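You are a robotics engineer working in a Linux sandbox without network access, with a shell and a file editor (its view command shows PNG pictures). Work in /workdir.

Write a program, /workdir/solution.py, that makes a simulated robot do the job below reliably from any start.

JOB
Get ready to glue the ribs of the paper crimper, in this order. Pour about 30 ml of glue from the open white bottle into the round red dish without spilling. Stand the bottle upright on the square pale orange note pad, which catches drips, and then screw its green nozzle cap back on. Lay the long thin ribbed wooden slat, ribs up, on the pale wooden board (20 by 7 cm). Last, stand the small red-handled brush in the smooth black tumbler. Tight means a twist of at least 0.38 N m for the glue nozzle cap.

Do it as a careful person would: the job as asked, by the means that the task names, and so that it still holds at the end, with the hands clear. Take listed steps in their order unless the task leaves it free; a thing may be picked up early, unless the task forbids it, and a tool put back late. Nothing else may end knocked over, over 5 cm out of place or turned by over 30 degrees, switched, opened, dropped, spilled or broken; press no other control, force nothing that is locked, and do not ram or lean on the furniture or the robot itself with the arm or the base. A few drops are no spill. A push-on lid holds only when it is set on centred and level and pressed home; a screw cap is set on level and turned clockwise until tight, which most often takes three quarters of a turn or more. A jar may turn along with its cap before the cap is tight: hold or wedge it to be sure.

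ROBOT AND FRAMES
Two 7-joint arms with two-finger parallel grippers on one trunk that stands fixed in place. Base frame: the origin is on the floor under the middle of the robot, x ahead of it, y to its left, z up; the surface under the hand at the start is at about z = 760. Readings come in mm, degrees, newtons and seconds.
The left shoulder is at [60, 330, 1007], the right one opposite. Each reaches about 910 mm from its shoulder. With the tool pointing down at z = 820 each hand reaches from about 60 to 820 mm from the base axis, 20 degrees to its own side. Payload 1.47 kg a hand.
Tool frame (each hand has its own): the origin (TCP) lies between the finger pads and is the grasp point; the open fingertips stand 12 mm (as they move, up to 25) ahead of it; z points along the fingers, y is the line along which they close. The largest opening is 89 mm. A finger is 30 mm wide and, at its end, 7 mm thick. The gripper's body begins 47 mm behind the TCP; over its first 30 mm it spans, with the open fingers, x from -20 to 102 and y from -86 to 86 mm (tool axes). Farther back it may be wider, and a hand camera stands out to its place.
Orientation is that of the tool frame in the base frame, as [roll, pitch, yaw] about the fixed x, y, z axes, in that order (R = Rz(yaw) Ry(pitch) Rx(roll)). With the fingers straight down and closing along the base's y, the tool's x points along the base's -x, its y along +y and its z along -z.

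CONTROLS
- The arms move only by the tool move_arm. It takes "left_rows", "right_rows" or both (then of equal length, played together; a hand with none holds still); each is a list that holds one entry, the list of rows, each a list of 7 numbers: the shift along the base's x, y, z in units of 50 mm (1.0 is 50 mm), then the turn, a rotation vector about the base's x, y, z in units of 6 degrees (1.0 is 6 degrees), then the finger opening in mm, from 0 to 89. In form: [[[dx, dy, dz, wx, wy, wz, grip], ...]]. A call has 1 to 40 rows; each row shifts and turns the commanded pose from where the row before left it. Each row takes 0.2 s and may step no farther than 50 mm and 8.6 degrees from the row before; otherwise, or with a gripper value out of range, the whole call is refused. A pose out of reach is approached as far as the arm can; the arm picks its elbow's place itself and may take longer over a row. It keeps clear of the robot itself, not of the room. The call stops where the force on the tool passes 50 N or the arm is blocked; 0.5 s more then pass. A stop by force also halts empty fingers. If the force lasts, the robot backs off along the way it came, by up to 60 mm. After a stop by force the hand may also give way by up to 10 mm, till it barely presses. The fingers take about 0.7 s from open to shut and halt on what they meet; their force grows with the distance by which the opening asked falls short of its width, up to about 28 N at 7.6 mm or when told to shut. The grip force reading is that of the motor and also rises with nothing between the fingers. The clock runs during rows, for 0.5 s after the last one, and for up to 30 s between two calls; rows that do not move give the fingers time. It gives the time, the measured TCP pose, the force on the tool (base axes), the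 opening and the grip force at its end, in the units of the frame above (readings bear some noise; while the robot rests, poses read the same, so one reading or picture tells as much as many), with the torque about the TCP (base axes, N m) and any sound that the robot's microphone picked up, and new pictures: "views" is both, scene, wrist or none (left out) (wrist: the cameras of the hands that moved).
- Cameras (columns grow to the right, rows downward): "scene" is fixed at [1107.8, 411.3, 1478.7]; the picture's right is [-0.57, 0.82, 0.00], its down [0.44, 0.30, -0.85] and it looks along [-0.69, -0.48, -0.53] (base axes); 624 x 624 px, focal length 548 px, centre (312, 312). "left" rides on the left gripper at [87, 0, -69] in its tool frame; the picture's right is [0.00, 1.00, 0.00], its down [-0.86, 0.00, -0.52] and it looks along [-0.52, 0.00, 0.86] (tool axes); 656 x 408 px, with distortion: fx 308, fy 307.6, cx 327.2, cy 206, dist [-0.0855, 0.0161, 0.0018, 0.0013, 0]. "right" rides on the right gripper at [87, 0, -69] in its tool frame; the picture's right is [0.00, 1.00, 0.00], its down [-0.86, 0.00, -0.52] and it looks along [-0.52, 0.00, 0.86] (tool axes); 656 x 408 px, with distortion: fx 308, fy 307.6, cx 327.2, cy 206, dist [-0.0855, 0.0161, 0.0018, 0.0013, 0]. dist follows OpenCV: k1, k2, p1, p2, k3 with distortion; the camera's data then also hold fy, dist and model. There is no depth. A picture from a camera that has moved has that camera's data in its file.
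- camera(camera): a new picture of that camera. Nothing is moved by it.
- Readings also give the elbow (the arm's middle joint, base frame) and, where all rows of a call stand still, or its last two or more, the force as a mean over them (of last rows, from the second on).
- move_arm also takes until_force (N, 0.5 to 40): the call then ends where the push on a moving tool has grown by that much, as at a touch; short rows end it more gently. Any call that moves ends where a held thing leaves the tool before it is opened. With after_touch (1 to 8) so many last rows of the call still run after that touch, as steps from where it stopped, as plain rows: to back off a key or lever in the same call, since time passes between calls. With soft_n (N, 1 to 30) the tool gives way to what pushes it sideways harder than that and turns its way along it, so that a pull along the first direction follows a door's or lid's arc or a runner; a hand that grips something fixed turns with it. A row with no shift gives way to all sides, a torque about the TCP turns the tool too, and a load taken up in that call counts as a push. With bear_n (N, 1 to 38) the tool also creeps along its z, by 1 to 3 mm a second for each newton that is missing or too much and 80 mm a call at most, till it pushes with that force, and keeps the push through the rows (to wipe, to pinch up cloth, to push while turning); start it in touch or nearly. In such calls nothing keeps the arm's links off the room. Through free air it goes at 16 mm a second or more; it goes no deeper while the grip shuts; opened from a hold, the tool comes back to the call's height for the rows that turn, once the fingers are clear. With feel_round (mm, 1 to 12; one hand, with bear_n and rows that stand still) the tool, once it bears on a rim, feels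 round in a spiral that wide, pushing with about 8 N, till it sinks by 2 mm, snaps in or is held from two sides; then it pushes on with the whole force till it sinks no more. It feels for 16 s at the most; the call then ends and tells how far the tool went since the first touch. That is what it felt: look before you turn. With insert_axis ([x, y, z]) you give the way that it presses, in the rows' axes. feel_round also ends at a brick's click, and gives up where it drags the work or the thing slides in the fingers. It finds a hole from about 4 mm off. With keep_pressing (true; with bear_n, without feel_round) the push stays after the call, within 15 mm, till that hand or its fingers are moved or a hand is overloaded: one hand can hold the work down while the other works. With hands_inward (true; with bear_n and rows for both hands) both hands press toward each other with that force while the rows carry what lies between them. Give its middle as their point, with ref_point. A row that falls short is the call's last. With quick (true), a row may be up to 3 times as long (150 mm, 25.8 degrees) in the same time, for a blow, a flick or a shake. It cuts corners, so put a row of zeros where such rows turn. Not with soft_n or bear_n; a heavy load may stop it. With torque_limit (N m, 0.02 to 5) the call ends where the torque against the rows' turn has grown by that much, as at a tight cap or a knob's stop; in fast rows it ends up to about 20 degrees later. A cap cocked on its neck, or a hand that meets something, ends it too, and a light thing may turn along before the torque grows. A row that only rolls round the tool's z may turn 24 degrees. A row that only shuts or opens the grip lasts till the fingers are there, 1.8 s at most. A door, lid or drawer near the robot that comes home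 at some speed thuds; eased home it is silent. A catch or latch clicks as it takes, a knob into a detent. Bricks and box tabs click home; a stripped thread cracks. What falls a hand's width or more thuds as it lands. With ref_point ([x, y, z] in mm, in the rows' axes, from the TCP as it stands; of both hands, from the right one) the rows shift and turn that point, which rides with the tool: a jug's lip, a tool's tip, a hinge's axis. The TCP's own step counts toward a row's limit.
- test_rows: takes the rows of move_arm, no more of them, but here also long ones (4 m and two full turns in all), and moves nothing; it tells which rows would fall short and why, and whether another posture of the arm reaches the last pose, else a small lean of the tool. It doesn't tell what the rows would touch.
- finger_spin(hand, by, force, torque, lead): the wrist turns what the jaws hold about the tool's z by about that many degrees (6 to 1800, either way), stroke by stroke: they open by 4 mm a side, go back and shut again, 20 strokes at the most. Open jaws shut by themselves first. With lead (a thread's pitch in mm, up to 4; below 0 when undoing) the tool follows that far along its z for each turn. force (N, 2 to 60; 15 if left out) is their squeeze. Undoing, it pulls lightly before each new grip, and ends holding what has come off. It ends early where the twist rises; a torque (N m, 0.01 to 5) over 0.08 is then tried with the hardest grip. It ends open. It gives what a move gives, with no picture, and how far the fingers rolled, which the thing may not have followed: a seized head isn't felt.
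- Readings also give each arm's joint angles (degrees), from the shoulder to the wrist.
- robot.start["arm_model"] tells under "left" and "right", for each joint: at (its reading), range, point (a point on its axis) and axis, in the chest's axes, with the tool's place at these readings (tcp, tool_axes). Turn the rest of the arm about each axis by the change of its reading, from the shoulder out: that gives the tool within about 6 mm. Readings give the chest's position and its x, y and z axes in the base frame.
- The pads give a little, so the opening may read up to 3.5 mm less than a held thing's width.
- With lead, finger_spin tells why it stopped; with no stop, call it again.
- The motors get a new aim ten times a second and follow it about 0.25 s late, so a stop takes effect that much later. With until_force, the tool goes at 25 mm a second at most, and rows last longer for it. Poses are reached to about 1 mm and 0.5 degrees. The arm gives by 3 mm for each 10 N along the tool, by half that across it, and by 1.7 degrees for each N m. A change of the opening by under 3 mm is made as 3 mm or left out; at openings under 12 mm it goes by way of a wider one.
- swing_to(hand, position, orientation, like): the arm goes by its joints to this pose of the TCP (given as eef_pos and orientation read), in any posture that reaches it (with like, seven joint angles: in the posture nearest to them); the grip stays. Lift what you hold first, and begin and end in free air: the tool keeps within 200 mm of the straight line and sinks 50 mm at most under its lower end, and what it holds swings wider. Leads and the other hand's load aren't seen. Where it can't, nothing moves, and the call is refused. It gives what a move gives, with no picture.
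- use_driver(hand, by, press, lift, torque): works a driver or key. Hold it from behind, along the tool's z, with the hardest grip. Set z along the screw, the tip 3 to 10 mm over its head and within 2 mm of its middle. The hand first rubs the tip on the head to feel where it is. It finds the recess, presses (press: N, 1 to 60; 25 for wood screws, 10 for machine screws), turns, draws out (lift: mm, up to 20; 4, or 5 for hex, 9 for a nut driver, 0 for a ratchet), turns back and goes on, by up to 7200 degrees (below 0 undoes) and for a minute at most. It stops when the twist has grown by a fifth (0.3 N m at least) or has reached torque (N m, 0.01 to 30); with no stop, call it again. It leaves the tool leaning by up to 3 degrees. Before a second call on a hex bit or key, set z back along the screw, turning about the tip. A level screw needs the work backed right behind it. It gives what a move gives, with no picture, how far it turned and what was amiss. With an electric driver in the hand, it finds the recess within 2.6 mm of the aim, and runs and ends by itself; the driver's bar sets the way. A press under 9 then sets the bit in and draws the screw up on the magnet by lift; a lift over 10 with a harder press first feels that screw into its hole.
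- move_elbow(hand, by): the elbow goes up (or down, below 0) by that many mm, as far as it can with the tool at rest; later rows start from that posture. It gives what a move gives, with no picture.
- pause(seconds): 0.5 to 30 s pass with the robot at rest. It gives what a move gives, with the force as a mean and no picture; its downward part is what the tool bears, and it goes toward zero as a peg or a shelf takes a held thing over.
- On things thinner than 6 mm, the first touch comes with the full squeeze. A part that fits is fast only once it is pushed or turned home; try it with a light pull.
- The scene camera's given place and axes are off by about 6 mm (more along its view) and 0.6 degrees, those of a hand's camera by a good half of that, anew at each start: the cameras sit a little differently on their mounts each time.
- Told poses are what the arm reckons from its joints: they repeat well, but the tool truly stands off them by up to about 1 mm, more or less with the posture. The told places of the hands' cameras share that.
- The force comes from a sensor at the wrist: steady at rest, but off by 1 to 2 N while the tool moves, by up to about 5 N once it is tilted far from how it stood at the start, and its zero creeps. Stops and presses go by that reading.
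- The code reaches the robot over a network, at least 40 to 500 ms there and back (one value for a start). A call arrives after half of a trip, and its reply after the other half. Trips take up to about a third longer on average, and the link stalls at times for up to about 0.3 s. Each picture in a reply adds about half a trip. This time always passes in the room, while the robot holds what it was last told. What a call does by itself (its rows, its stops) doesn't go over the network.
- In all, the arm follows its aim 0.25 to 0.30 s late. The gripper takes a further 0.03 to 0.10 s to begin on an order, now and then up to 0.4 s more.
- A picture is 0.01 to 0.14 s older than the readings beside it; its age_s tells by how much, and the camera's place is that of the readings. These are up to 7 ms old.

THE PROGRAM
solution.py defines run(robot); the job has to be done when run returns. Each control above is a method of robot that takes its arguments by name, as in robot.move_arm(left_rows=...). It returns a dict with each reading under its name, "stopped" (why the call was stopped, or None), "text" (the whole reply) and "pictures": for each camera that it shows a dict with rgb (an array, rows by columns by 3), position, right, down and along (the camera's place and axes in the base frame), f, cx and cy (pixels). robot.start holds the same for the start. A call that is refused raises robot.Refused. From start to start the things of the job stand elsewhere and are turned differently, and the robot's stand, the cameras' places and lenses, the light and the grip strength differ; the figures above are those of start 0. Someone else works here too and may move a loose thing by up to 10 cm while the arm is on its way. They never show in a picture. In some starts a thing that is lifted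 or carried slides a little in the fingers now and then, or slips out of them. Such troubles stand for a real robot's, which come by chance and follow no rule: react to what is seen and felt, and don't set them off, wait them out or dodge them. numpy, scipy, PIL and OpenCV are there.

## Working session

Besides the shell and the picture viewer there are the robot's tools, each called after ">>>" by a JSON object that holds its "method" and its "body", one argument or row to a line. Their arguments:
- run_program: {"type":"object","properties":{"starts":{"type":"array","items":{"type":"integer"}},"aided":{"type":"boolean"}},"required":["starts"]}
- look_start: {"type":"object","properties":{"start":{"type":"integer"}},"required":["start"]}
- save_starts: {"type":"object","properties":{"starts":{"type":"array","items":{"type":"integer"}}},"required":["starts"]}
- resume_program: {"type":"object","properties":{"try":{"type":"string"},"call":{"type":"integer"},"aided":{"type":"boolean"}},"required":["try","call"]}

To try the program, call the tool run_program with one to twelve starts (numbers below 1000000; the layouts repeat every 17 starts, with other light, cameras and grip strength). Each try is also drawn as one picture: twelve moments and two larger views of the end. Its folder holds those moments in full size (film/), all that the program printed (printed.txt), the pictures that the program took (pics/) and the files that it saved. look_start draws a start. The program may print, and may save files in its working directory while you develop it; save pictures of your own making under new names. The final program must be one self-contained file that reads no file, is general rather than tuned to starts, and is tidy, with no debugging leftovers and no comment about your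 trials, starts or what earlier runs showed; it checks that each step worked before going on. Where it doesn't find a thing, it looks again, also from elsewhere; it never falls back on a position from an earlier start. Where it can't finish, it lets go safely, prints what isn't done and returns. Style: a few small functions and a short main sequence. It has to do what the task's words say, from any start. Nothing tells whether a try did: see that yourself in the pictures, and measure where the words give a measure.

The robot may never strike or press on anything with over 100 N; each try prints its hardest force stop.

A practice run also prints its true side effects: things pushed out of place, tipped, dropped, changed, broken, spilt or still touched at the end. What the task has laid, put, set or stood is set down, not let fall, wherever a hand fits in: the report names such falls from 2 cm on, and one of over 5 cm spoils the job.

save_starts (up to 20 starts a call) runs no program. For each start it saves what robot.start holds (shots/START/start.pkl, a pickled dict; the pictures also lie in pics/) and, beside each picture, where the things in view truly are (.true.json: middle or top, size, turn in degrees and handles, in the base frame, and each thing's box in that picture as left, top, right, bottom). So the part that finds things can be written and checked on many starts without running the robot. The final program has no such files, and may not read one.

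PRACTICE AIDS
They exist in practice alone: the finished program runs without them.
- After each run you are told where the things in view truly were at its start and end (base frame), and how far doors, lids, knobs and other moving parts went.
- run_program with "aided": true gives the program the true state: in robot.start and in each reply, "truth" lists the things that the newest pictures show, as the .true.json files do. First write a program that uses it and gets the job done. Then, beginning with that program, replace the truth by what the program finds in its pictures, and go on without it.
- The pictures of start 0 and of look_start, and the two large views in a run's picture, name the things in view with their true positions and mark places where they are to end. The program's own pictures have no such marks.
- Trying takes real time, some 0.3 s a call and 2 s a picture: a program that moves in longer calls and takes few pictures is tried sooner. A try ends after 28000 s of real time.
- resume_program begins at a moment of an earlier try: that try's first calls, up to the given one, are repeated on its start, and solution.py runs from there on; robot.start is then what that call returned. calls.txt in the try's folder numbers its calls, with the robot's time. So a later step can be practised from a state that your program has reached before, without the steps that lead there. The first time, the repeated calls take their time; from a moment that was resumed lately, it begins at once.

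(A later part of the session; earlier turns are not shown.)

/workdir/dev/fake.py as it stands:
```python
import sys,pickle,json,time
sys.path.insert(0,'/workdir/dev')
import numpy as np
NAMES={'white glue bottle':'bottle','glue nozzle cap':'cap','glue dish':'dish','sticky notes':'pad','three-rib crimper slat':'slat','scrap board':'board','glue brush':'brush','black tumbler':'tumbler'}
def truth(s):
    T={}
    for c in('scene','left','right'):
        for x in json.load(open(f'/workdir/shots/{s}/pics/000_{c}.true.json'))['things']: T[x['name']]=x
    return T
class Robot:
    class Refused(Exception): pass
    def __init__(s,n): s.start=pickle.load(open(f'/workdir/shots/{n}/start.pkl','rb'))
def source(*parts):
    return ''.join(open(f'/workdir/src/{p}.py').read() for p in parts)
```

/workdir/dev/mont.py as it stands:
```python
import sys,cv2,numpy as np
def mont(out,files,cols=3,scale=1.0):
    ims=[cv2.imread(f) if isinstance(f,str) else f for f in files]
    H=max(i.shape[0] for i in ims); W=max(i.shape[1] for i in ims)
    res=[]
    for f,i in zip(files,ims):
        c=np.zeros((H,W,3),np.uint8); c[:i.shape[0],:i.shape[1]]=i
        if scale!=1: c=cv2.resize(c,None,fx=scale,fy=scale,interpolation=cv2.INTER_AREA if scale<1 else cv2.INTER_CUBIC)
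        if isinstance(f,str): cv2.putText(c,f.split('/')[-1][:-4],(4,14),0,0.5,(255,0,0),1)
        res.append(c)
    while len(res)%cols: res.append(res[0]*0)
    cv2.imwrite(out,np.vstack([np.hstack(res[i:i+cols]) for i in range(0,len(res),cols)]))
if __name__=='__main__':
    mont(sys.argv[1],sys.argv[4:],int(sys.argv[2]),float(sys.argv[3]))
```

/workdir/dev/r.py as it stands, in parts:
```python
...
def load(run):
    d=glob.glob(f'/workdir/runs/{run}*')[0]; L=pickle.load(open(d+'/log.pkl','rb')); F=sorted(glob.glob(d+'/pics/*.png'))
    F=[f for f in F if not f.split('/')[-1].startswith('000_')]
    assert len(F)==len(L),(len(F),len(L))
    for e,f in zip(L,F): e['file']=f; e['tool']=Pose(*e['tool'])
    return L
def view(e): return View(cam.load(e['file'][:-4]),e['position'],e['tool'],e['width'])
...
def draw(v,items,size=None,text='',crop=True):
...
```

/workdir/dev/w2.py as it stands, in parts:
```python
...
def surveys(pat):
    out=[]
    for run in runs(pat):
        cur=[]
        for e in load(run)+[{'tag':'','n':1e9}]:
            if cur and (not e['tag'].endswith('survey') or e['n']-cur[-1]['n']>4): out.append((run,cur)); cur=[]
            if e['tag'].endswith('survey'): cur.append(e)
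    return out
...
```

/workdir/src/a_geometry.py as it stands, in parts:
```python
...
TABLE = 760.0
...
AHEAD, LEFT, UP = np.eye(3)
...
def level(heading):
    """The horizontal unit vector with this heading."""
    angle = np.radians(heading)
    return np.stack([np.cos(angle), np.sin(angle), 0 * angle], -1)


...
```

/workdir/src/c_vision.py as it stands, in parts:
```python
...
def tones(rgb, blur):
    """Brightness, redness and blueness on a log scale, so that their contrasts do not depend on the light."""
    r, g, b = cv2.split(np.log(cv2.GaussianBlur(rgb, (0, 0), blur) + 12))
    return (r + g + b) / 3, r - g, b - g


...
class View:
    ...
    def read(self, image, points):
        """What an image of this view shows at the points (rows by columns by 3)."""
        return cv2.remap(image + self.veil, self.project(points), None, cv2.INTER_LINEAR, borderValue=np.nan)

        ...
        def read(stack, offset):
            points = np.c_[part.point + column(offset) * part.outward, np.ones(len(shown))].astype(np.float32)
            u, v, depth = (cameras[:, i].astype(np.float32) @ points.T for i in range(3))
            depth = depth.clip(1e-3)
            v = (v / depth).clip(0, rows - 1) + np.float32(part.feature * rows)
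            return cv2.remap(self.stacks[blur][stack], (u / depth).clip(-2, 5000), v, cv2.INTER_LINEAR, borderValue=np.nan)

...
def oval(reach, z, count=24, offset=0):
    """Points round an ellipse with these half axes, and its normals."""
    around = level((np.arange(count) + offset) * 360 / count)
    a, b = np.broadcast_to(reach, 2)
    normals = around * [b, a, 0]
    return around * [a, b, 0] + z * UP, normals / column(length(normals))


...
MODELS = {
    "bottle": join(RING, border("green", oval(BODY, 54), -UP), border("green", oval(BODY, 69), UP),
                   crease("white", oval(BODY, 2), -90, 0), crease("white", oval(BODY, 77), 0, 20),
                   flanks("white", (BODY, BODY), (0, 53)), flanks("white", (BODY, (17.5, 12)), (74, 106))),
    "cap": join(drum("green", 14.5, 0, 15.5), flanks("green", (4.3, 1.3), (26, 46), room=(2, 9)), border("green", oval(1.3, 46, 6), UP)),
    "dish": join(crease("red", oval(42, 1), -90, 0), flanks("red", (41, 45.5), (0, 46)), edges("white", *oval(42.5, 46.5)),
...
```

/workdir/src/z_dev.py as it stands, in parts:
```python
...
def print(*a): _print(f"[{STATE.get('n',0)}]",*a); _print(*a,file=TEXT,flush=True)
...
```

View /workdir/runs/016_start0/film.png

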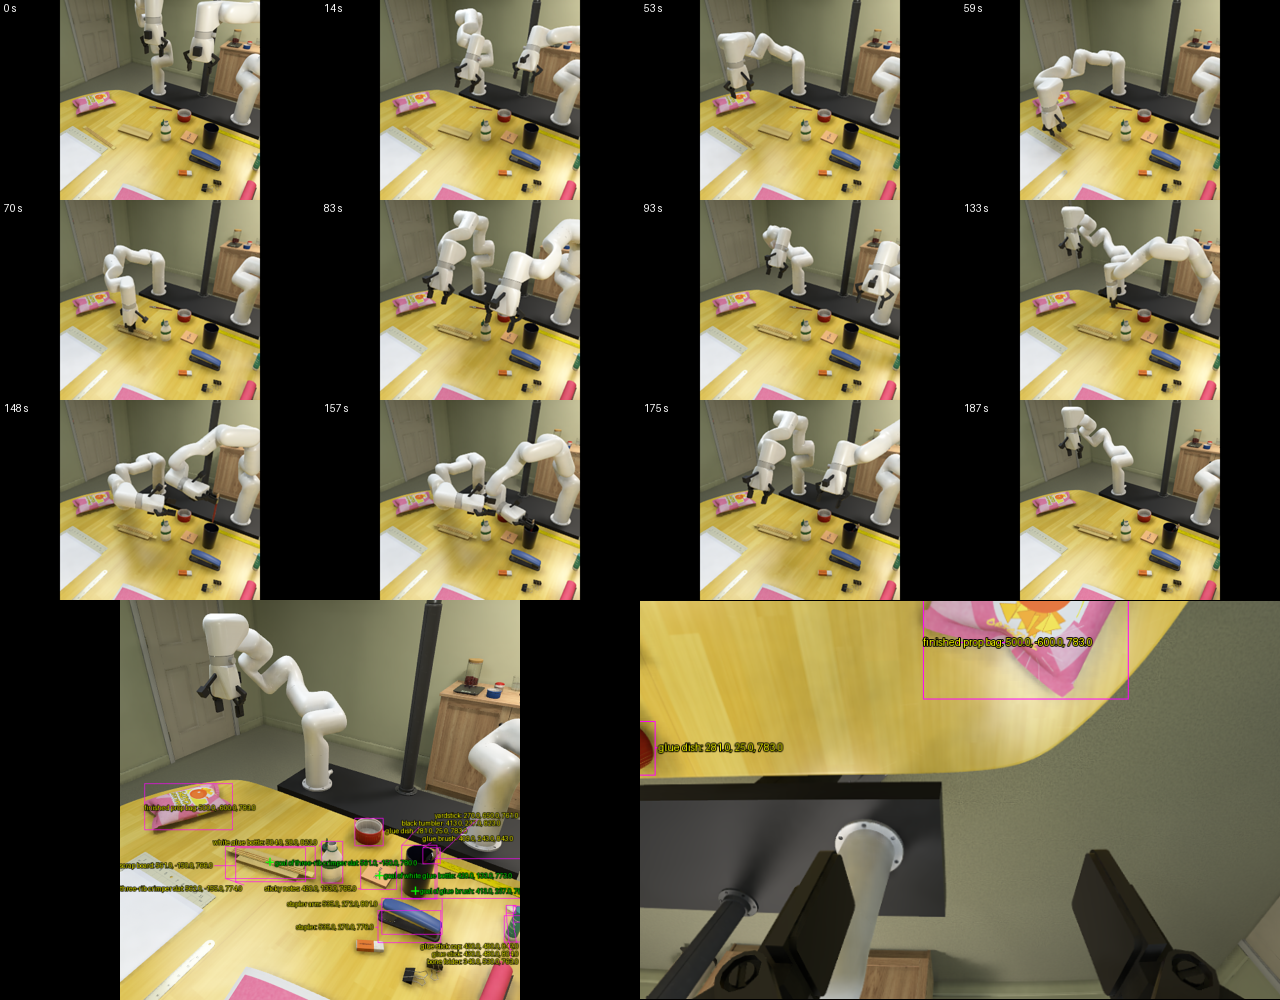

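```bash
cd /workdir; for s in 0 1 2 3; do echo == $s; grep -v 'find ' runs/016_start$s/log.txt | cut -c1-220; done; cd dev; python r.py 016_start0 stand_brush 3 0.75
```

```text
== 0
[ 18 t=  22.6] survey bottle score 0.65/429 moved [-0.1, -0.0, 0.0] [0.0, 0.0, -0.0] err [-1.0, 1.2, -0.0] yaw 1 tilt 0/0
[ 18 t=  22.6] lay_slat/take/swing plan 1.4 right {'side': 0, 'along': -10, 'lean': 0, 'end': 0, 'height': 30, 'slide': -10} [128.0, -63.0, -79.0, 84.0, -63.0, 102.0, -50.0]
[ 20 t=  53.4] lay_slat/take/seize/watch slat score 0.65/63 moved [-0.7, 1.4, 0.0] [0.0, 0.0, -0.0] err [-0.7, 0.7, 0.5] yaw -0 tilt 0/0
[ 22 t=  55.5] lay_slat/take/seize/watch slat score 0.72/61 moved [-0.8, -0.7, 0.0] [0.0, 0.0, 0.0] err [0.0, -0.2, 0.5] yaw -0 tilt 0/0
[ 24 t=  56.7] lay_slat/take/seize/watch slat score 0.72/61 moved [-0.7, 0.3, 0.0] [0.0, 0.0, 0.0] err [-0.3, -0.8, 0.5] yaw -0 tilt 0/0
[ 26 t=  57.9] lay_slat/take/seize/watch slat score 0.71/61 moved [-1.4, 0.1, 0.0] [0.0, 0.0, 0.0] err [-0.5, -2.2, 0.5] yaw 0 tilt 0/0
[ 29 t=  62.7] lay_slat/take/seize/touch_down/play right [707.4, -312.7, 785.0] [-179.8, -0.1, 86.9] F [-0.2, -0.2, 0.5] T [0.01, 0.02, -0.02] w 35.7 the force on the tool changed by
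[ 30 t=  63.8] lay_slat/take/seize/shut_on/jaws right [707.6, -312.7, 785.5] [-179.9, -0.1, 86.9] F [1.1, -0.2, 1.6] T [0.05, -0.02, 0.0] w 19.7 
[ 34 t=  70.1] lay_slat/touch_down/play right [564.9, -167.3, 797.5] [179.9, -0.1, 101.0] F [0.1, 0.0, 0.6] T [-0.01, 0.06, -0.01] w 19.7 the force on the tool changed by
[ 57 t=  96.3] survey bottle score 0.64/425 moved [-0.2, 0.0, 0.0] [0.0, 0.0, 2.0] err [-0.9, 1.0, 0.0] yaw 3 tilt 0/0
[ 57 t=  96.3] stand_brush/take/swing plan 0.5 left {'side': 0, 'lean': 5, 'heading': -100} [63.0, 30.0, 5.0, 69.0, -3.0, 87.0, -3.0]
[ 59 t= 125.7] stand_brush/take/seize/watch brush score 0.57/30 moved [-1.8, 1.2, 0.0] [0.0, 0.0, -0.0] err [0.2, 2.9, 0.0] yaw 0 tilt 0/0
[ 61 t= 128.3] stand_brush/take/seize/watch brush score 0.57/30 moved [-0.4, -0.3, 0.0] [0.0, 0.0, -0.0] err [-0.2, 3.2, 0.0] yaw 0 tilt 0/0
[ 63 t= 129.5] stand_brush/take/seize/watch brush score 0.57/30 moved [-0.6, -0.3, 0.0] [0.0, 0.0, -0.0] err [-0.7, 3.7, 0.0] yaw -0 tilt 0/0
[ 65 t= 131.0] stand_brush/take/seize/watch brush score 0.55/30 moved [0.2, 0.3, 0.0] [0.0, 0.0, 0.0] err [-0.4, 3.6, 0.0] yaw 0 tilt 0/0
[ 68 t= 135.7] stand_brush/take/seize/touch_down/play left [290.7, -205.2, 785.7] [180.0, 5.2, -71.5] F [-0.2, 0.8, 0.3] T [-0.1, -0.03, 0.0] w 36.0 the force on the tool changed by
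[ 69 t= 137.5] stand_brush/take/seize/shut_on/jaws left [290.7, -205.6, 786.4] [179.6, 4.9, -71.5] F [1.1, -0.1, 2.5] T [-0.12, 0.0, 0.01] w 13.9 
[ 71 t= 145.2] stand_brush/stand_by/swing plan 1.2 right {'heading': 120, 'pitch': 40, 'distance': 330} [148.0, -98.0, -82.0, 93.0, -22.0, 62.0, -75.0]
[ 73 t= 148.2] stand_brush/watch tumbler score 0.55/28 moved [2.5, -2.0, 0.0] [0.0, 0.0, 2.0] err [0.6, -1.2, -0.5] yaw 0 tilt 0/0
[ 74 t= 148.2] stand_brush/regard brush score 0.35/27 moved [4.6, -0.1, 3.5] [0.0, 0.0, 0.0] err [-0.2, -3.8, 3.4] yaw 24 tilt 90/90
[ 74 t= 148.2] stand_brush/regard brush score 0.40/25 moved [1.1, -0.3, 4.8] [-0.0, 4.0, 0.0] err [-0.3, -5.1, 0.3] yaw 24 tilt 86/90
[ 77 t= 157.1] stand_brush/touch_down/play left [410.9, 223.4, 899.5] [-179.9, -84.9, 79.9] F [-1.0, 3.9, -1.0] T [0.16, -0.04, -0.25] w 13.9 the force on the tool changed by
[ 78 t= 157.1] stand_brush/watch tumbler score 0.33/28 moved [-3.2, 0.7, 0.0] [0.0, 0.0, 0.0] err [-2.7, -0.5, -0.5] yaw 0 tilt 0/0
[103 t= 187.4] survey/locate brush score 0.02/69 moved [1.1, 4.6, -0.0] [-0.0, 0.0, 0.0] err [0.3, -2.7, 13.4] yaw -2 tilt 90/73
[103 t= 187.4] survey bottle score 0.63/432 moved [0.1, -0.0, 0.0] [0.0, 0.0, -0.0] err [-0.8, 1.2, -0.0] yaw 1 tilt 0/0
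Done, with about 2 ml of glue in the dish.
== 1
[ 18 t=  22.2] survey bottle score 0.50/436 moved [0.2, -0.3, 0.0] [0.0, 0.0, -3.0] err [-1.2, 0.3, 0.0] yaw -10 tilt 0/0
[ 18 t=  22.2] lay_slat/take/swing plan 0.6 right {'side': 0, 'along': 0, 'lean': 0, 'end': 0, 'height': 30, 'slide': 0} [134.0, -42.0, -100.0, 85.0, -42.0, 87.0, -47.0]
[ 20 t=  52.5] lay_slat/take/seize/watch slat score 0.70/67 moved [0.3, -3.3, 0.0] [0.0, 0.0, 0.0] err [0.7, -1.7, 0.5] yaw -0 tilt 0/0
[ 22 t=  54.4] lay_slat/take/seize/watch slat score 0.73/63 moved [0.3, 0.9, 0.0] [0.0, 0.0, 0.0] err [-0.2, -1.3, 0.5] yaw 0 tilt 0/0
[ 24 t=  55.7] lay_slat/take/seize/watch slat score 0.74/63 moved [-0.5, 0.3, 0.0] [0.0, 0.0, -0.0] err [-0.6, -1.7, 0.5] yaw -0 tilt 0/0
[ 26 t=  57.0] lay_slat/take/seize/watch slat score 0.17/63 moved [2.6, 10.0, 0.0] [0.0, 0.0, -0.0] err [4.1, -58.4, 0.5] yaw -0 tilt 0/0
Beginning again: the slat is not where it was.
[ 52 t=  87.1] survey bottle score 0.43/486 moved [0.2, -0.4, 0.0] [0.0, 0.0, -6.0] err [-1.3, -0.2, 0.0] yaw -12 tilt 0/0
[ 52 t=  87.1] lay_slat/take/swing plan 0.7 right {'side': 180, 'along': 0, 'lean': 0, 'end': 0, 'height': 30, 'slide': 0} [69.0, 53.0, -91.0, 83.0, 54.0, 95.0, 85.0]
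[ 54 t= 114.5] lay_slat/take/seize/watch slat score 0.69/69 moved [3.6, -0.8, 0.0] [0.0, 0.0, 0.0] err [-0.6, 2.5, 0.5] yaw 0 tilt 0/0
[ 56 t= 116.3] lay_slat/take/seize/watch slat score 0.73/65 moved [1.6, -0.7, 0.0] [0.0, 0.0, -0.0] err [0.3, 4.0, 0.5] yaw 0 tilt 0/0
[ 58 t= 117.5] lay_slat/take/seize/watch slat score 0.74/63 moved [-2.4, -0.0, 0.0] [0.0, 0.0, -0.0] err [-0.1, 1.6, 0.5] yaw 0 tilt 0/0
[ 60 t= 118.7] lay_slat/take/seize/watch slat score 0.74/63 moved [0.3, -0.4, 0.0] [0.0, 0.0, 0.0] err [0.4, 1.8, 0.5] yaw 0 tilt 0/0
[ 63 t= 123.5] lay_slat/take/seize/touch_down/play right [609.6, -175.1, 785.1] [179.8, 0.2, -99.4] F [-0.4, -0.2, 0.7] T [0.04, -0.02, -0.01] w 36.0 the force on the tool changed by
[ 64 t= 124.7] lay_slat/take/seize/shut_on/jaws right [610.0, -175.0, 785.7] [179.9, 0.1, -99.5] F [0.8, -0.5, 1.7] T [0.0, 0.0, -0.02] w 19.6 
[ 68 t= 131.1] lay_slat/touch_down/play right [459.4, -282.7, 797.7] [-180.0, 0.1, -163.1] F [0.3, -0.3, 0.3] T [0.07, -0.06, -0.02] w 19.6 the force on the tool changed by
[ 91 t= 162.1] survey bottle score 0.49/439 moved [0.5, -0.3, 0.0] [0.0, 0.0, -2.0] err [-1.3, 0.3, -0.0] yaw -13 tilt 0/0
[ 91 t= 162.1] stand_brush/take/swing plan 0.4 left {'side': 180, 'lean': 10, 'heading': -130} [31.0, 11.0, 35.0, 101.0, -0.0, 62.0, -37.0]
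[ 93 t= 184.7] stand_brush/take/seize/watch brush score 0.59/30 moved [4.8, -1.8, 0.0] [0.0, 0.0, 0.0] err [0.5, 1.7, 0.0] yaw 0 tilt 0/0
[ 95 t= 186.5] stand_brush/take/seize/watch brush score 0.53/23 moved [0.0, 0.4, 0.0] [0.0, 0.0, 0.0] err [0.0, 1.8, 0.0] yaw 0 tilt 0/0
[ 97 t= 187.7] stand_brush/take/seize/watch brush score 0.49/21 moved [1.2, 0.3, 0.0] [0.0, 0.0, -1.0] err [0.0, 3.1, 0.0] yaw -1 tilt 0/0
[ 99 t= 188.7] stand_brush/take/seize/watch brush score 0.51/21 moved [-1.4, 0.0, 0.0] [0.0, 0.0, 1.0] err [-0.3, 1.7, 0.0] yaw -0 tilt 0/0
[102 t= 193.7] stand_brush/take/seize/touch_down/play left [292.5, -188.9, 786.5] [-179.9, -10.0, -102.2] F [-0.1, 0.1, 0.2] T [0.02, -0.02, -0.01] w 36.0 the force on the tool changed by
[103 t= 194.9] stand_brush/take/seize/shut_on/jaws left [292.3, -189.1, 787.4] [-179.9, -10.0, -102.7] F [-0.7, -0.3, 1.6] T [-0.01, 0.02, 0.0] w 16.1 
[105 t= 202.6] stand_brush/stand_by/swing plan 1.2 right {'heading': 90, 'pitch': 40, 'distance': 330} [139.0, -98.0, -78.0, 75.0, -28.0, 60.0, -73.0]
[107 t= 206.1] stand_brush/watch tumbler score 0.51/28 moved [2.4, -5.2, 0.0] [0.0, 0.0, 1.0] err [0.8, -7.3, -0.5] yaw -0 tilt 0/0
[108 t= 206.1] stand_brush/regard brush score 0.49/21 moved [0.2, -0.5, -1.0] [0.0, 0.0, 0.0] err [-1.9, -0.1, 0.7] yaw -67 tilt 90/90
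[108 t= 206.1] stand_brush/regard brush score 0.49/21 moved [0.7, -0.5, -1.6] [0.0, 0.0, 0.0] err [-1.6, 0.4, 1.3] yaw -67 tilt 90/90
[111 t= 215.9] stand_brush/touch_down/play left [703.2, 61.3, 899.9] [-178.1, 80.1, -128.1] F [0.3, 0.1, 0.5] T [0.16, -0.03, 0.09] w 16.1 the force on the tool changed by
[112 t= 215.9] stand_brush/watch tumbler score 0.38/28 moved [-1.2, 4.6, 0.0] [0.0, 0.0, 1.0] err [-0.4, -2.7, -0.5] yaw -0 tilt 0/0
[137 t= 245.8] survey/locate brush score -0.02/65 moved [-1.6, -3.2, -0.0] [-0.0, -0.0, -0.0] err [-16.4, -13.3, 1.1] yaw 3 tilt 90/100
[137 t= 245.8] survey bottle score 0.45/510 moved [0.1, -0.2, 0.0] [0.0, 0.0, -5.0] err [-1.6, -0.1, 0.0] yaw -11 tilt 0/0
Done, with about 2 ml of glue in the dish.
== 2
[ 18 t=  26.5] survey bottle score 0.56/310 moved [0.3, 0.2, 0.0] [0.0, 0.0, 1.0] err [0.3, 0.8, 0.0] yaw 0 tilt 0/0
[ 18 t=  26.5] lay_slat/take/swing plan 0.7 right {'side': 180, 'along': 0, 'lean': 0, 'end': 0, 'height': 30, 'slide': 0} [5.0, 36.0, 34.0, 66.0, -19.0, 84.0, 47.0]
[ 20 t=  58.0] lay_slat/take/seize/watch slat score 0.68/61 moved [-0.9, 1.2, 0.0] [0.0, 0.0, -0.0] err [0.7, -0.0, 0.5] yaw -1 tilt 0/0
[ 22 t=  60.2] lay_slat/take/seize/watch slat score 0.72/63 moved [0.2, -0.3, 0.0] [0.0, 0.0, 0.0] err [0.6, 0.3, 0.5] yaw -1 tilt 0/0
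[ 24 t=  62.0] lay_slat/take/seize/watch slat score 0.73/63 moved [0.2, 0.5, 0.0] [0.0, 0.0, 0.0] err [0.3, -0.2, 0.5] yaw -1 tilt 0/0
[ 26 t=  63.7] lay_slat/take/seize/watch slat score 0.73/63 moved [-0.2, -0.3, 0.0] [0.0, 0.0, 0.0] err [0.6, 0.1, 0.5] yaw -0 tilt 0/0
[ 29 t=  69.4] lay_slat/take/seize/touch_down/play right [642.7, -54.8, 784.3] [180.0, 0.0, -11.7] F [-0.4, -0.3, 0.7] T [0.01, -0.03, 0.0] w 35.5 the force on the tool changed by
[ 30 t=  70.6] lay_slat/take/seize/shut_on/jaws right [642.8, -55.2, 785.1] [180.0, -0.1, -11.7] F [0.4, -0.9, 1.9] T [0.02, -0.02, 0.03] w 19.6 
[ 34 t=  78.6] lay_slat/touch_down/play right [601.6, -234.9, 797.5] [180.0, -0.1, -102.7] F [0.5, -0.1, 1.0] T [-0.02, 0.06, 0.02] w 19.6 the force on the tool changed by
[ 57 t= 112.0] survey bottle score 0.58/309 moved [0.2, 0.2, 0.0] [0.0, 0.0, -0.0] err [0.7, 0.8, 0.0] yaw 0 tilt 0/0
[ 57 t= 112.0] stand_brush/take/swing plan 0.4 right {'side': 0, 'lean': 10, 'heading': -60} [30.0, -43.0, -14.0, 146.0, -19.0, 71.0, -116.0]
[ 59 t= 140.8] stand_brush/take/seize/watch brush score 0.58/30 moved [-3.1, 2.1, 0.0] [0.0, 0.0, -0.0] err [2.0, -2.8, 0.0] yaw 0 tilt 0/0
[ 61 t= 143.1] stand_brush/take/seize/watch brush score 0.58/30 moved [0.7, -0.7, 0.0] [0.0, 0.0, 0.0] err [1.9, -1.8, 0.0] yaw 0 tilt 0/0
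[ 63 t= 144.8] stand_brush/take/seize/watch brush score 0.58/30 moved [-0.5, 0.6, 0.0] [0.0, 0.0, 0.0] err [2.0, -2.6, 0.0] yaw 0 tilt 0/0
[ 65 t= 146.4] stand_brush/take/seize/watch brush score 0.53/30 moved [0.2, 0.2, 0.0] [0.0, 0.0, -0.0] err [1.7, -2.6, 0.0] yaw -0 tilt 0/0
[ 68 t= 152.1] stand_brush/take/seize/touch_down/play right [372.1, -314.4, 786.5] [180.0, 10.0, 140.1] F [0.0, -0.2, 0.8] T [0.0, 0.07, 0.0] w 36.4 the force on the tool changed by
[ 69 t= 153.3] stand_brush/take/seize/shut_on/jaws right [372.3, -314.3, 787.2] [180.0, 10.1, 140.1] F [0.2, 0.0, 2.3] T [0.02, 0.09, -0.01] w 13.9 
[ 71 t= 160.7] stand_brush/stand_by/swing plan 1.1 left {'heading': -90, 'pitch': 50, 'distance': 330} [93.0, -96.0, -76.0, 122.0, -28.0, 65.0, -62.0]
[ 73 t= 163.6] stand_brush/watch tumbler score 0.50/28 moved [1.3, -0.1, 0.0] [0.0, 0.0, -0.0] err [1.5, 0.9, -0.5] yaw 0 tilt 0/0
[ 74 t= 163.6] stand_brush/regard brush score 0.38/30 moved [-4.2, 0.2, -1.6] [0.0, 0.0, 0.0] err [0.2, -1.4, -6.5] yaw -173 tilt 90/90
[ 74 t= 163.6] stand_brush/regard brush score 0.38/30 moved [2.6, -0.0, -0.8] [-0.0, 1.0, -0.0] err [0.8, -2.1, 0.3] yaw -173 tilt 89/90
[ 77 t= 175.1] stand_brush/touch_down/play right [522.4, 58.9, 898.4] [-179.9, -80.2, 120.1] F [1.7, 0.0, 1.7] T [-0.12, -0.01, 0.27] w 13.9 the force on the tool changed by
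[ 78 t= 175.1] stand_brush/watch tumbler score 0.40/28 moved [0.9, -1.2, 0.0] [0.0, 0.0, 1.0] err [2.4, -0.3, -0.5] yaw -0 tilt 0/0
[103 t= 212.8] survey/locate brush score -0.03/86 moved [0.3, -1.6, 0.0] [-0.0, 0.0, -0.0] err [16.8, -11.8, -2.9] yaw -23 tilt 90/78
[103 t= 212.8] survey bottle score 0.58/314 moved [0.1, 0.2, 0.0] [0.0, 0.0, 0.0] err [0.7, 0.6, 0.0] yaw 0 tilt 0/0
Done, with about 2 ml of glue in the dish.
== 3
[ 18 t=  22.9] survey bottle score 0.38/148 moved [-0.2, -0.2, 0.0] [0.0, 0.0, 10.0] err [-1.3, 1.5, -0.0] yaw 2 tilt 0/0
[ 18 t=  22.9] lay_slat/take/swing plan 3.3 right {'side': 0, 'along': 0, 'lean': 0, 'end': 0, 'height': 30, 'slide': -20} [38.0, 21.0, -42.0, 88.0, 15.0, 76.0, -86.0]
[ 20 t=  53.1] lay_slat/take/seize/watch slat score 0.61/62 moved [-0.7, 0.0, 0.0] [0.0, 0.0, 0.0] err [0.3, 2.3, 0.5] yaw 1 tilt 0/0
[ 22 t=  55.4] lay_slat/take/seize/watch slat score 0.61/63 moved [-2.9, 0.0, 0.0] [0.0, 0.0, 0.0] err [-0.2, -0.5, 0.5] yaw 1 tilt 0/0
[ 24 t=  56.8] lay_slat/take/seize/watch slat score 0.49/63 moved [-0.2, 0.3, 0.0] [0.0, 0.0, -0.0] err [-0.5, -0.6, 0.5] yaw 1 tilt 0/0
[ 26 t=  58.1] lay_slat/take/seize/watch slat score 0.42/63 moved [0.1, 0.3, 0.0] [0.0, 0.0, -0.0] err [-0.8, -0.5, 0.5] yaw 1 tilt 0/0
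[ 29 t=  63.5] lay_slat/take/seize/touch_down/play right [730.4, -293.8, 785.0] [-179.9, 0.0, 80.6] F [-0.2, 0.0, 0.7] T [-0.02, 0.03, -0.01] w 36.1 the force on the tool changed by
[ 30 t=  64.8] lay_slat/take/seize/shut_on/jaws right [730.5, -294.1, 785.9] [-180.0, 0.0, 80.1] F [1.0, 0.1, 2.1] T [-0.05, -0.03, -0.01] w 19.6 
[ 34 t=  71.0] lay_slat/touch_down/play right [610.8, -316.3, 797.8] [-179.8, 0.0, 88.7] F [0.0, 0.0, 0.2] T [0.0, -0.03, 0.01] w 19.6 the force on the tool changed by
[ 57 t= 100.0] survey bottle score 0.37/149 moved [-0.0, -0.3, 0.0] [0.0, 0.0, 10.0] err [-1.0, 1.7, -0.0] yaw 2 tilt 0/0
[ 57 t= 100.0] stand_brush/take/swing plan 0.2 right {'side': 180, 'lean': 10, 'heading': -100} [25.0, -3.0, -3.0, 113.0, -11.0, 71.0, 99.0]
[ 59 t= 128.2] stand_brush/take/seize/watch brush score 0.56/27 moved [0.6, -1.3, 0.0] [0.0, 0.0, -0.0] err [1.0, 1.0, 0.0] yaw 1 tilt 0/0
[ 61 t= 130.2] stand_brush/take/seize/watch brush score 0.53/23 moved [1.0, 0.2, 0.0] [0.0, 0.0, -0.0] err [0.5, 1.9, 0.0] yaw 1 tilt 0/0
[ 63 t= 131.7] stand_brush/take/seize/watch brush score 0.50/21 moved [0.6, 0.6, 0.0] [0.0, 0.0, -0.0] err [-0.3, 2.2, 0.0] yaw 1 tilt 0/0
[ 65 t= 133.2] stand_brush/take/seize/watch brush score 0.50/21 moved [-0.6, -1.0, 0.0] [0.0, 0.0, -0.0] err [0.8, 2.0, 0.0] yaw 0 tilt 0/0
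[ 68 t= 138.2] stand_brush/take/seize/touch_down/play right [506.2, -207.5, 787.4] [179.9, -10.2, -73.6] F [-0.2, 0.3, 0.9] T [-0.04, 0.02, -0.01] w 36.1 the force on the tool changed by
[ 69 t= 139.5] stand_brush/take/seize/shut_on/jaws right [506.2, -207.4, 788.2] [-179.8, -9.7, -73.6] F [0.5, 0.7, 1.8] T [-0.05, -0.02, -0.01] w 16.0 
[ 71 t= 145.5] stand_brush/stand_by/swing plan 1.2 left {'heading': -90, 'pitch': 50, 'distance': 330} [41.0, 21.0, -41.0, 106.0, 86.0, 85.0, -122.0]
[ 73 t= 148.9] stand_brush/watch tumbler score 0.50/28 moved [0.2, -0.0, 0.0] [0.0, 0.0, 0.0] err [-0.4, 2.9, -0.5] yaw -0 tilt 0/0
[ 74 t= 148.9] stand_brush/regard brush score 0.49/21 moved [0.1, 1.2, -0.7] [0.0, 0.0, 0.0] err [-0.8, -0.7, 0.9] yaw 54 tilt 90/90
[ 74 t= 148.9] stand_brush/regard brush score 0.50/21 moved [0.4, 1.2, -0.4] [-0.0, 2.0, -0.0] err [-0.9, -1.0, 1.3] yaw 54 tilt 88/90
[ 77 t= 159.0] stand_brush/touch_down/play right [583.3, -138.3, 899.6] [179.1, 79.8, -101.0] F [0.8, 0.6, 0.8] T [-0.02, -0.02, 0.03] w 16.0 the force on the tool changed by
[ 78 t= 159.0] stand_brush/watch tumbler score 0.36/28 moved [0.7, -0.6, 0.0] [0.0, 0.0, 1.0] err [0.3, 2.2, -0.5] yaw -0 tilt 0/0
[103 t= 197.8] survey/locate brush score -0.03/87 moved [2.1, 2.0, -0.0] [0.0, 0.0, -0.0] err [-5.4, -15.8, 4.2] yaw 24 tilt 90/84
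[103 t= 197.8] survey bottle score 0.37/154 moved [-0.4, 0.2, 0.0] [0.0, 0.0, -1.0] err [-1.3, 0.2, -0.0] yaw -10 tilt 0/0
Done, with about 2 ml of glue in the dish.
```

View /workdir/my/m.png

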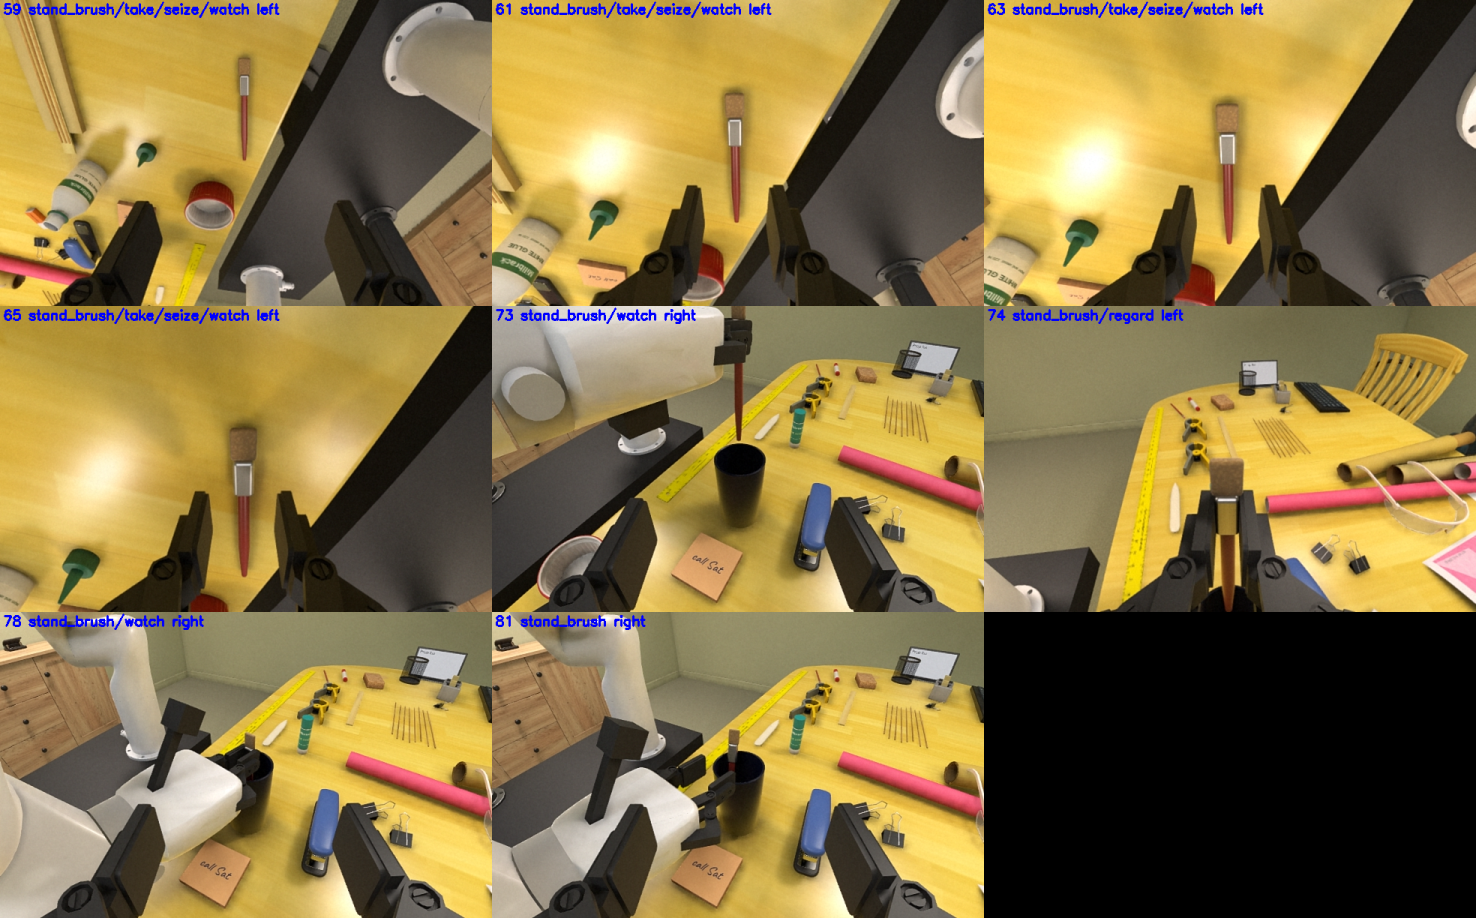

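```bash
cd /workdir/dev && cat w2.py | head -40; cat > w8.py <<'E'
from r import *
ims=[]
for run in sys.argv[1:]:
    L=load(run)
    S=[e for e in L if e['tag'].startswith('survey')]
    groups=[]
    for e in S:
        if groups and e['n']-groups[-1][-1]['n']<=3: groups[-1].append(e)
        else: groups.append([e])
    for g in (groups[0],groups[-1]):
        t=g[-1]['truth']['tumbler']['centre']; c=np.array([t[0],t[1],TABLE+125.])
        pts=c+np.arange(2,31,2)[:,None,None]*level(np.arange(0,360,6))
        out=[]
        for e in g:
            v=view(e); l,r,b=tones(v.rgb,0.7); R=v.read(r,pts); Lt=v.read(l,pts)
            if np.isnan(R).any(): out.append('   -   '); continue
            out.append(f'{(R>0.2).mean():.2f}/{(Lt>4.0).mean():.2f}')
            if g is groups[-1]: ims.append(draw(v,[(MODELS['tumbler'],(c-125*UP,np.eye(3)))],180))
        print(run,g[0]['n'],*out)
from mont import mont
mont('/workdir/my/m.png',ims,8,1.0)
E
python w8.py 016_start0 016_start1 016_start2 016_start3
```

```text
from r import *
import r
CENTRE={'bottle':63,'cap':23,'dish':23,'pad':5,'slat':2.5,'board':6,'brush':5,'tumbler':62.5}
def true(e,n):
    t=e['truth'][n]; return Pose(np.array(t['centre'],float)-CENTRE[n]*UP,upright(t['yaw']))
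def runs(pat): return [d.split('/')[-1] for p in pat for d in sorted(glob.glob(f'/workdir/runs/{p}*')) if glob.glob(d+'/log.pkl')]
def watches(pat,name):
    return [dict(e,run=run) for run in runs(pat) for e in load(run) if e['tag'].endswith('watch') and e['fits'] and e['fits'][0][0]==name]
def surveys(pat):
    out=[]
    for run in runs(pat):
        cur=[]
        for e in load(run)+[{'tag':'','n':1e9}]:
            if cur and (not e['tag'].endswith('survey') or e['n']-cur[-1]['n']>4): out.append((run,cur)); cur=[]
            if e['tag'].endswith('survey'): cur.append(e)
    return out
def evalwatch(W,name,neg=4):
    rng=np.random.default_rng(1); P=[];N=[];E=[]
    for e in W:
        v=view(e); t=true(e,name); prior=Pose(*e['fits'][0][1])
        if length(prior.position-t.position)>12: continue
        f=refine([v],MODELS[name],prior,(9,9,0,0,0,3)); P.append((f.score,e['run'][-3:],e['n'])); E.append(length((f.pose.position-t.position)[:2]))
        for k in range(neg):
            p=Pose(prior.position+rng.uniform(20,100)*level(rng.uniform(0,360)),prior.axes); g=refine([v],MODELS[name],p,(9,9,0,0,0,3))
            N.append(g.score if length(offset(g.pose,p))<7 else 0)
    s=np.array([p[0] for p in P]); print(name,len(P),'pos',np.percentile(s,[0,5,25,50]),'neg',np.percentile(N,[90,97,99,100]),'err',np.percentile(E,[50,90,100]),[(round(a,2),b,c) for a,b,c in sorted(P)[:4]],flush=True)
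016_start0 2    -       -       -       -    0.00/0.00    -    0.02/0.00    -   
016_start0 87    -       -       -       -    0.15/0.00    -    0.61/0.02    -   
016_start1 2 0.00/0.00 0.00/0.01    -       -       -       -       -       -   
016_start1 121 0.09/0.01 0.07/0.04    -       -       -       -       -       -   
016_start2 2    -       -    0.00/0.00 0.00/0.00    -       -    0.00/0.00    -   
016_start2 87    -       -    0.09/0.01 0.17/0.00    -       -    0.11/0.17    -   
016_start3 2    -    0.00/0.00    -    0.66/0.00    -       -       -       -   
016_start3 87    -    0.30/0.00    -    0.85/0.00    -       -       -       -   
```

View /workdir/my/m.png

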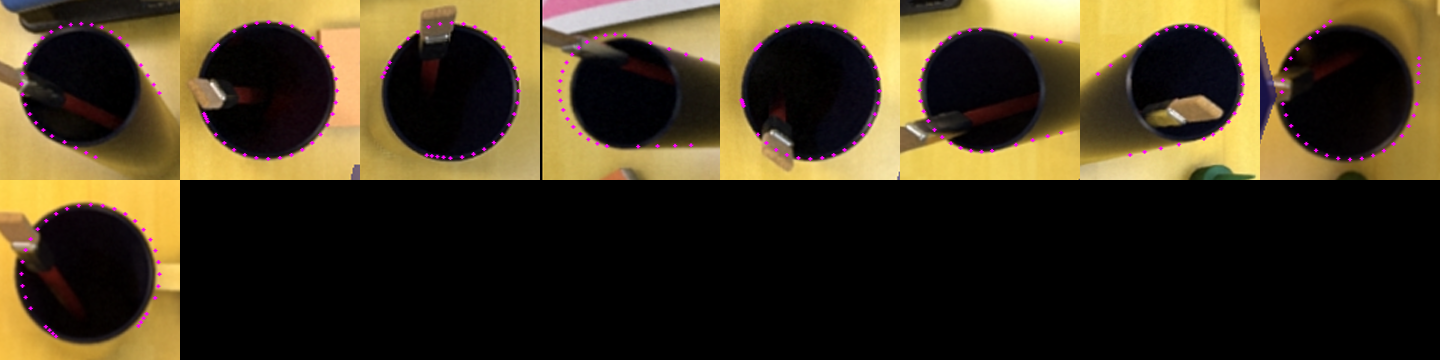

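```bash
cd /workdir/dev && cat > w8.py <<'E'
from w2 import *
for run,g in surveys(sys.argv[1:]):
    t=g[-1]['truth']['tumbler']['centre']; c=np.array([t[0],t[1],TABLE])
    pts=c+np.array([oval(radius,125,48)[0] for radius in range(4,26,2)])
    out=[]
    for e in g:
        v=view(e); R=v.read(v.rgb[...,0]-v.rgb[...,1],pts)
        if np.isnan(R).all(): continue
        out.append(f'{(R>15).mean():.3f}/{np.nanpercentile(R,97):.0f}')
    print(run,g[0]['n'],*out)
E
python w8.py 016 013 012
```

```text
016_start0 2 0.000/4 0.000/2 0.000/3
016_start0 41 0.000/4 0.000/2 0.000/3
016_start0 87 0.009/19 0.117/39 0.000/1 0.191/28
016_start1 2 0.000/1 0.000/1 0.000/1
016_start1 36 0.000/1 0.000/1 0.000/1
016_start1 75 0.000/1 0.000/1 0.000/1 0.000/1
016_start1 121 0.059/27 0.044/24 0.019/21
016_start2 2 0.000/1 0.000/2 0.000/2 0.000/4 0.000/1
016_start2 41 0.000/2 0.000/2 0.000/2 0.000/4 0.000/1
016_start2 87 0.040/27 0.025/11 0.134/39 0.004/16 0.172/39
016_start3 2 0.000/2 0.000/2 0.000/2 0.000/6 0.000/14
016_start3 41 0.000/2 0.000/2 0.000/2 0.000/7 0.002/14
016_start3 87 0.061/37 0.066/25 0.104/43 0.097/36 0.248/57
013_start105 2 0.000/1 0.000/2 0.000/1 0.000/2
013_start105 106 0.000/1 0.000/2 0.000/1 0.000/2
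013_start105 141 0.000/0 0.000/1 0.000/2
013_start105 178 0.000/1 0.000/2 0.000/1 0.000/2
013_start106 2 0.000/2 0.000/3
013_start106 104 0.000/2 0.000/3
013_start106 139 0.000/2 0.000/3 0.000/3 0.000/2
013_start106 171 0.000/2 0.000/3 0.000/3
013_start107 2 0.000/-0 0.000/2 0.000/0 0.000/3
013_start107 122 0.000/6
013_start107 138 0.000/-0 0.000/2 0.000/0 0.000/3
013_start107 161 0.000/-0 0.000/2 0.000/-0 0.000/3
013_start108 2 0.000/2 0.000/1 0.000/2 0.000/5 0.000/1
013_start108 35 0.000/1 0.000/1 0.000/2 0.000/5 0.000/2
013_start108 74 0.000/2 0.000/2 0.000/5
013_start108 143 0.000/1 0.000/2 0.000/2 0.000/6
013_start109 2 0.000/2 0.000/1
013_start109 107 0.000/2 0.000/2
013_start109 142 0.000/2
013_start109 166 0.000/1 0.000/2
013_start110 2 0.000/4 0.000/5
013_start110 122 0.000/3 0.000/5
013_start110 154 0.000/5 0.000/5 0.000/10
013_start110 189 0.000/4 0.000/7 0.000/3 0.000/9
012_start102 2 0.000/5 0.000/3
012_start102 128 0.000/4 0.000/4
012_start102 163 0.000/4 0.000/4
012_start102 198 0.000/3 0.000/4
012_start102 233 0.000/3 0.000/3
012_start102 268 0.000/3
012_start102 303 0.000/3 0.000/3
012_start102 338 0.000/3 0.000/3
012_start102 373 0.000/3 0.000/4
012_start102 408 0.000/3 0.000/3
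012_start102 443 0.000/3 0.000/3
012_start102 478 0.000/3 0.000/4
012_start102 513 0.000/4 0.000/3
012_start102 548 0.000/2 0.000/4 0.000/4
012_start103 2 0.000/2 0.000/1 0.000/1
012_start103 127 0.000/2 0.000/1 0.000/1 0.000/1
012_start103 162 0.000/2 0.000/1
012_start103 197 0.000/3 0.000/2
012_start103 232 0.000/2 0.000/1 0.000/2 0.000/1
012_start103 267 0.000/3 0.000/4 0.000/2
012_start103 302 0.000/2 0.000/1
012_start103 337 0.000/3 0.000/1
012_start103 372 0.000/2 0.000/2
012_start103 407 0.000/2 0.000/1 0.000/4 0.000/3
012_start103 442 0.000/2 0.000/1 0.000/1
012_start103 477 0.000/3 0.000/2 0.000/2
012_start103 512 0.000/2 0.000/1 0.000/4
012_start103 547 0.000/2 0.000/1
012_start104 2 0.000/1 0.000/1 0.000/2 0.000/0
012_start104 128 0.000/1 0.000/1 0.000/2 0.000/1
012_start104 163 0.000/2 0.000/1 0.000/2 0.000/0
012_start104 198 0.000/1 0.000/1 0.000/2 0.000/0
012_start104 233 0.000/1 0.000/1 0.000/3 0.000/0
012_start104 268 0.000/1 0.000/-1 0.000/1 0.000/3 0.000/1
012_start104 303 0.000/2 0.000/1 0.000/4 0.000/1 0.000/1
012_start104 338 0.000/1 0.000/1 0.000/4 0.000/1 0.000/3
012_start104 373 0.000/2 0.000/1 0.000/2 0.000/0 0.000/3
012_start104 408 0.000/0 0.000/1 0.000/2 0.000/0
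012_start104 443 0.000/1 0.000/1 0.000/1 0.000/2 0.000/0 0.000/2
012_start104 478 0.000/1 0.000/3 0.000/0 0.000/3
012_start104 513 0.000/2 0.000/1 0.000/2 0.000/1
012_start104 548 0.000/2 0.000/1 0.000/2 0.000/1 0.000/4
012_start105 2 0.000/1 0.000/2 0.000/1 0.000/2
012_start105 131 0.000/1 0.000/1 0.000/1 0.000/2
012_start105 154 0.000/1 0.000/2 0.000/1 0.000/2
012_start105 177 0.000/1 0.000/2 0.000/1 0.000/2
012_start105 200 0.000/1 0.000/2 0.000/1 0.000/2
012_start105 223 0.000/1 0.000/3 0.000/1 0.000/2 0.000/2
012_start105 246 0.000/1 0.000/2 0.000/1 0.000/2 0.000/4
012_start105 269 0.000/0 0.000/2 0.000/1 0.000/2 0.000/2
012_start105 292 0.000/1 0.000/2 0.000/1 0.000/2
012_start105 315 0.000/1 0.000/2 0.000/1 0.000/2 0.000/-0 0.000/2
012_start105 338 0.000/1 0.000/3 0.000/1 0.000/2
012_start105 361 0.000/1 0.000/1 0.000/1 0.000/2
012_start105 384 0.000/1 0.000/2 0.000/1 0.000/3 0.000/2
012_start105 407 0.000/1 0.000/2 0.000/1 0.000/2
```

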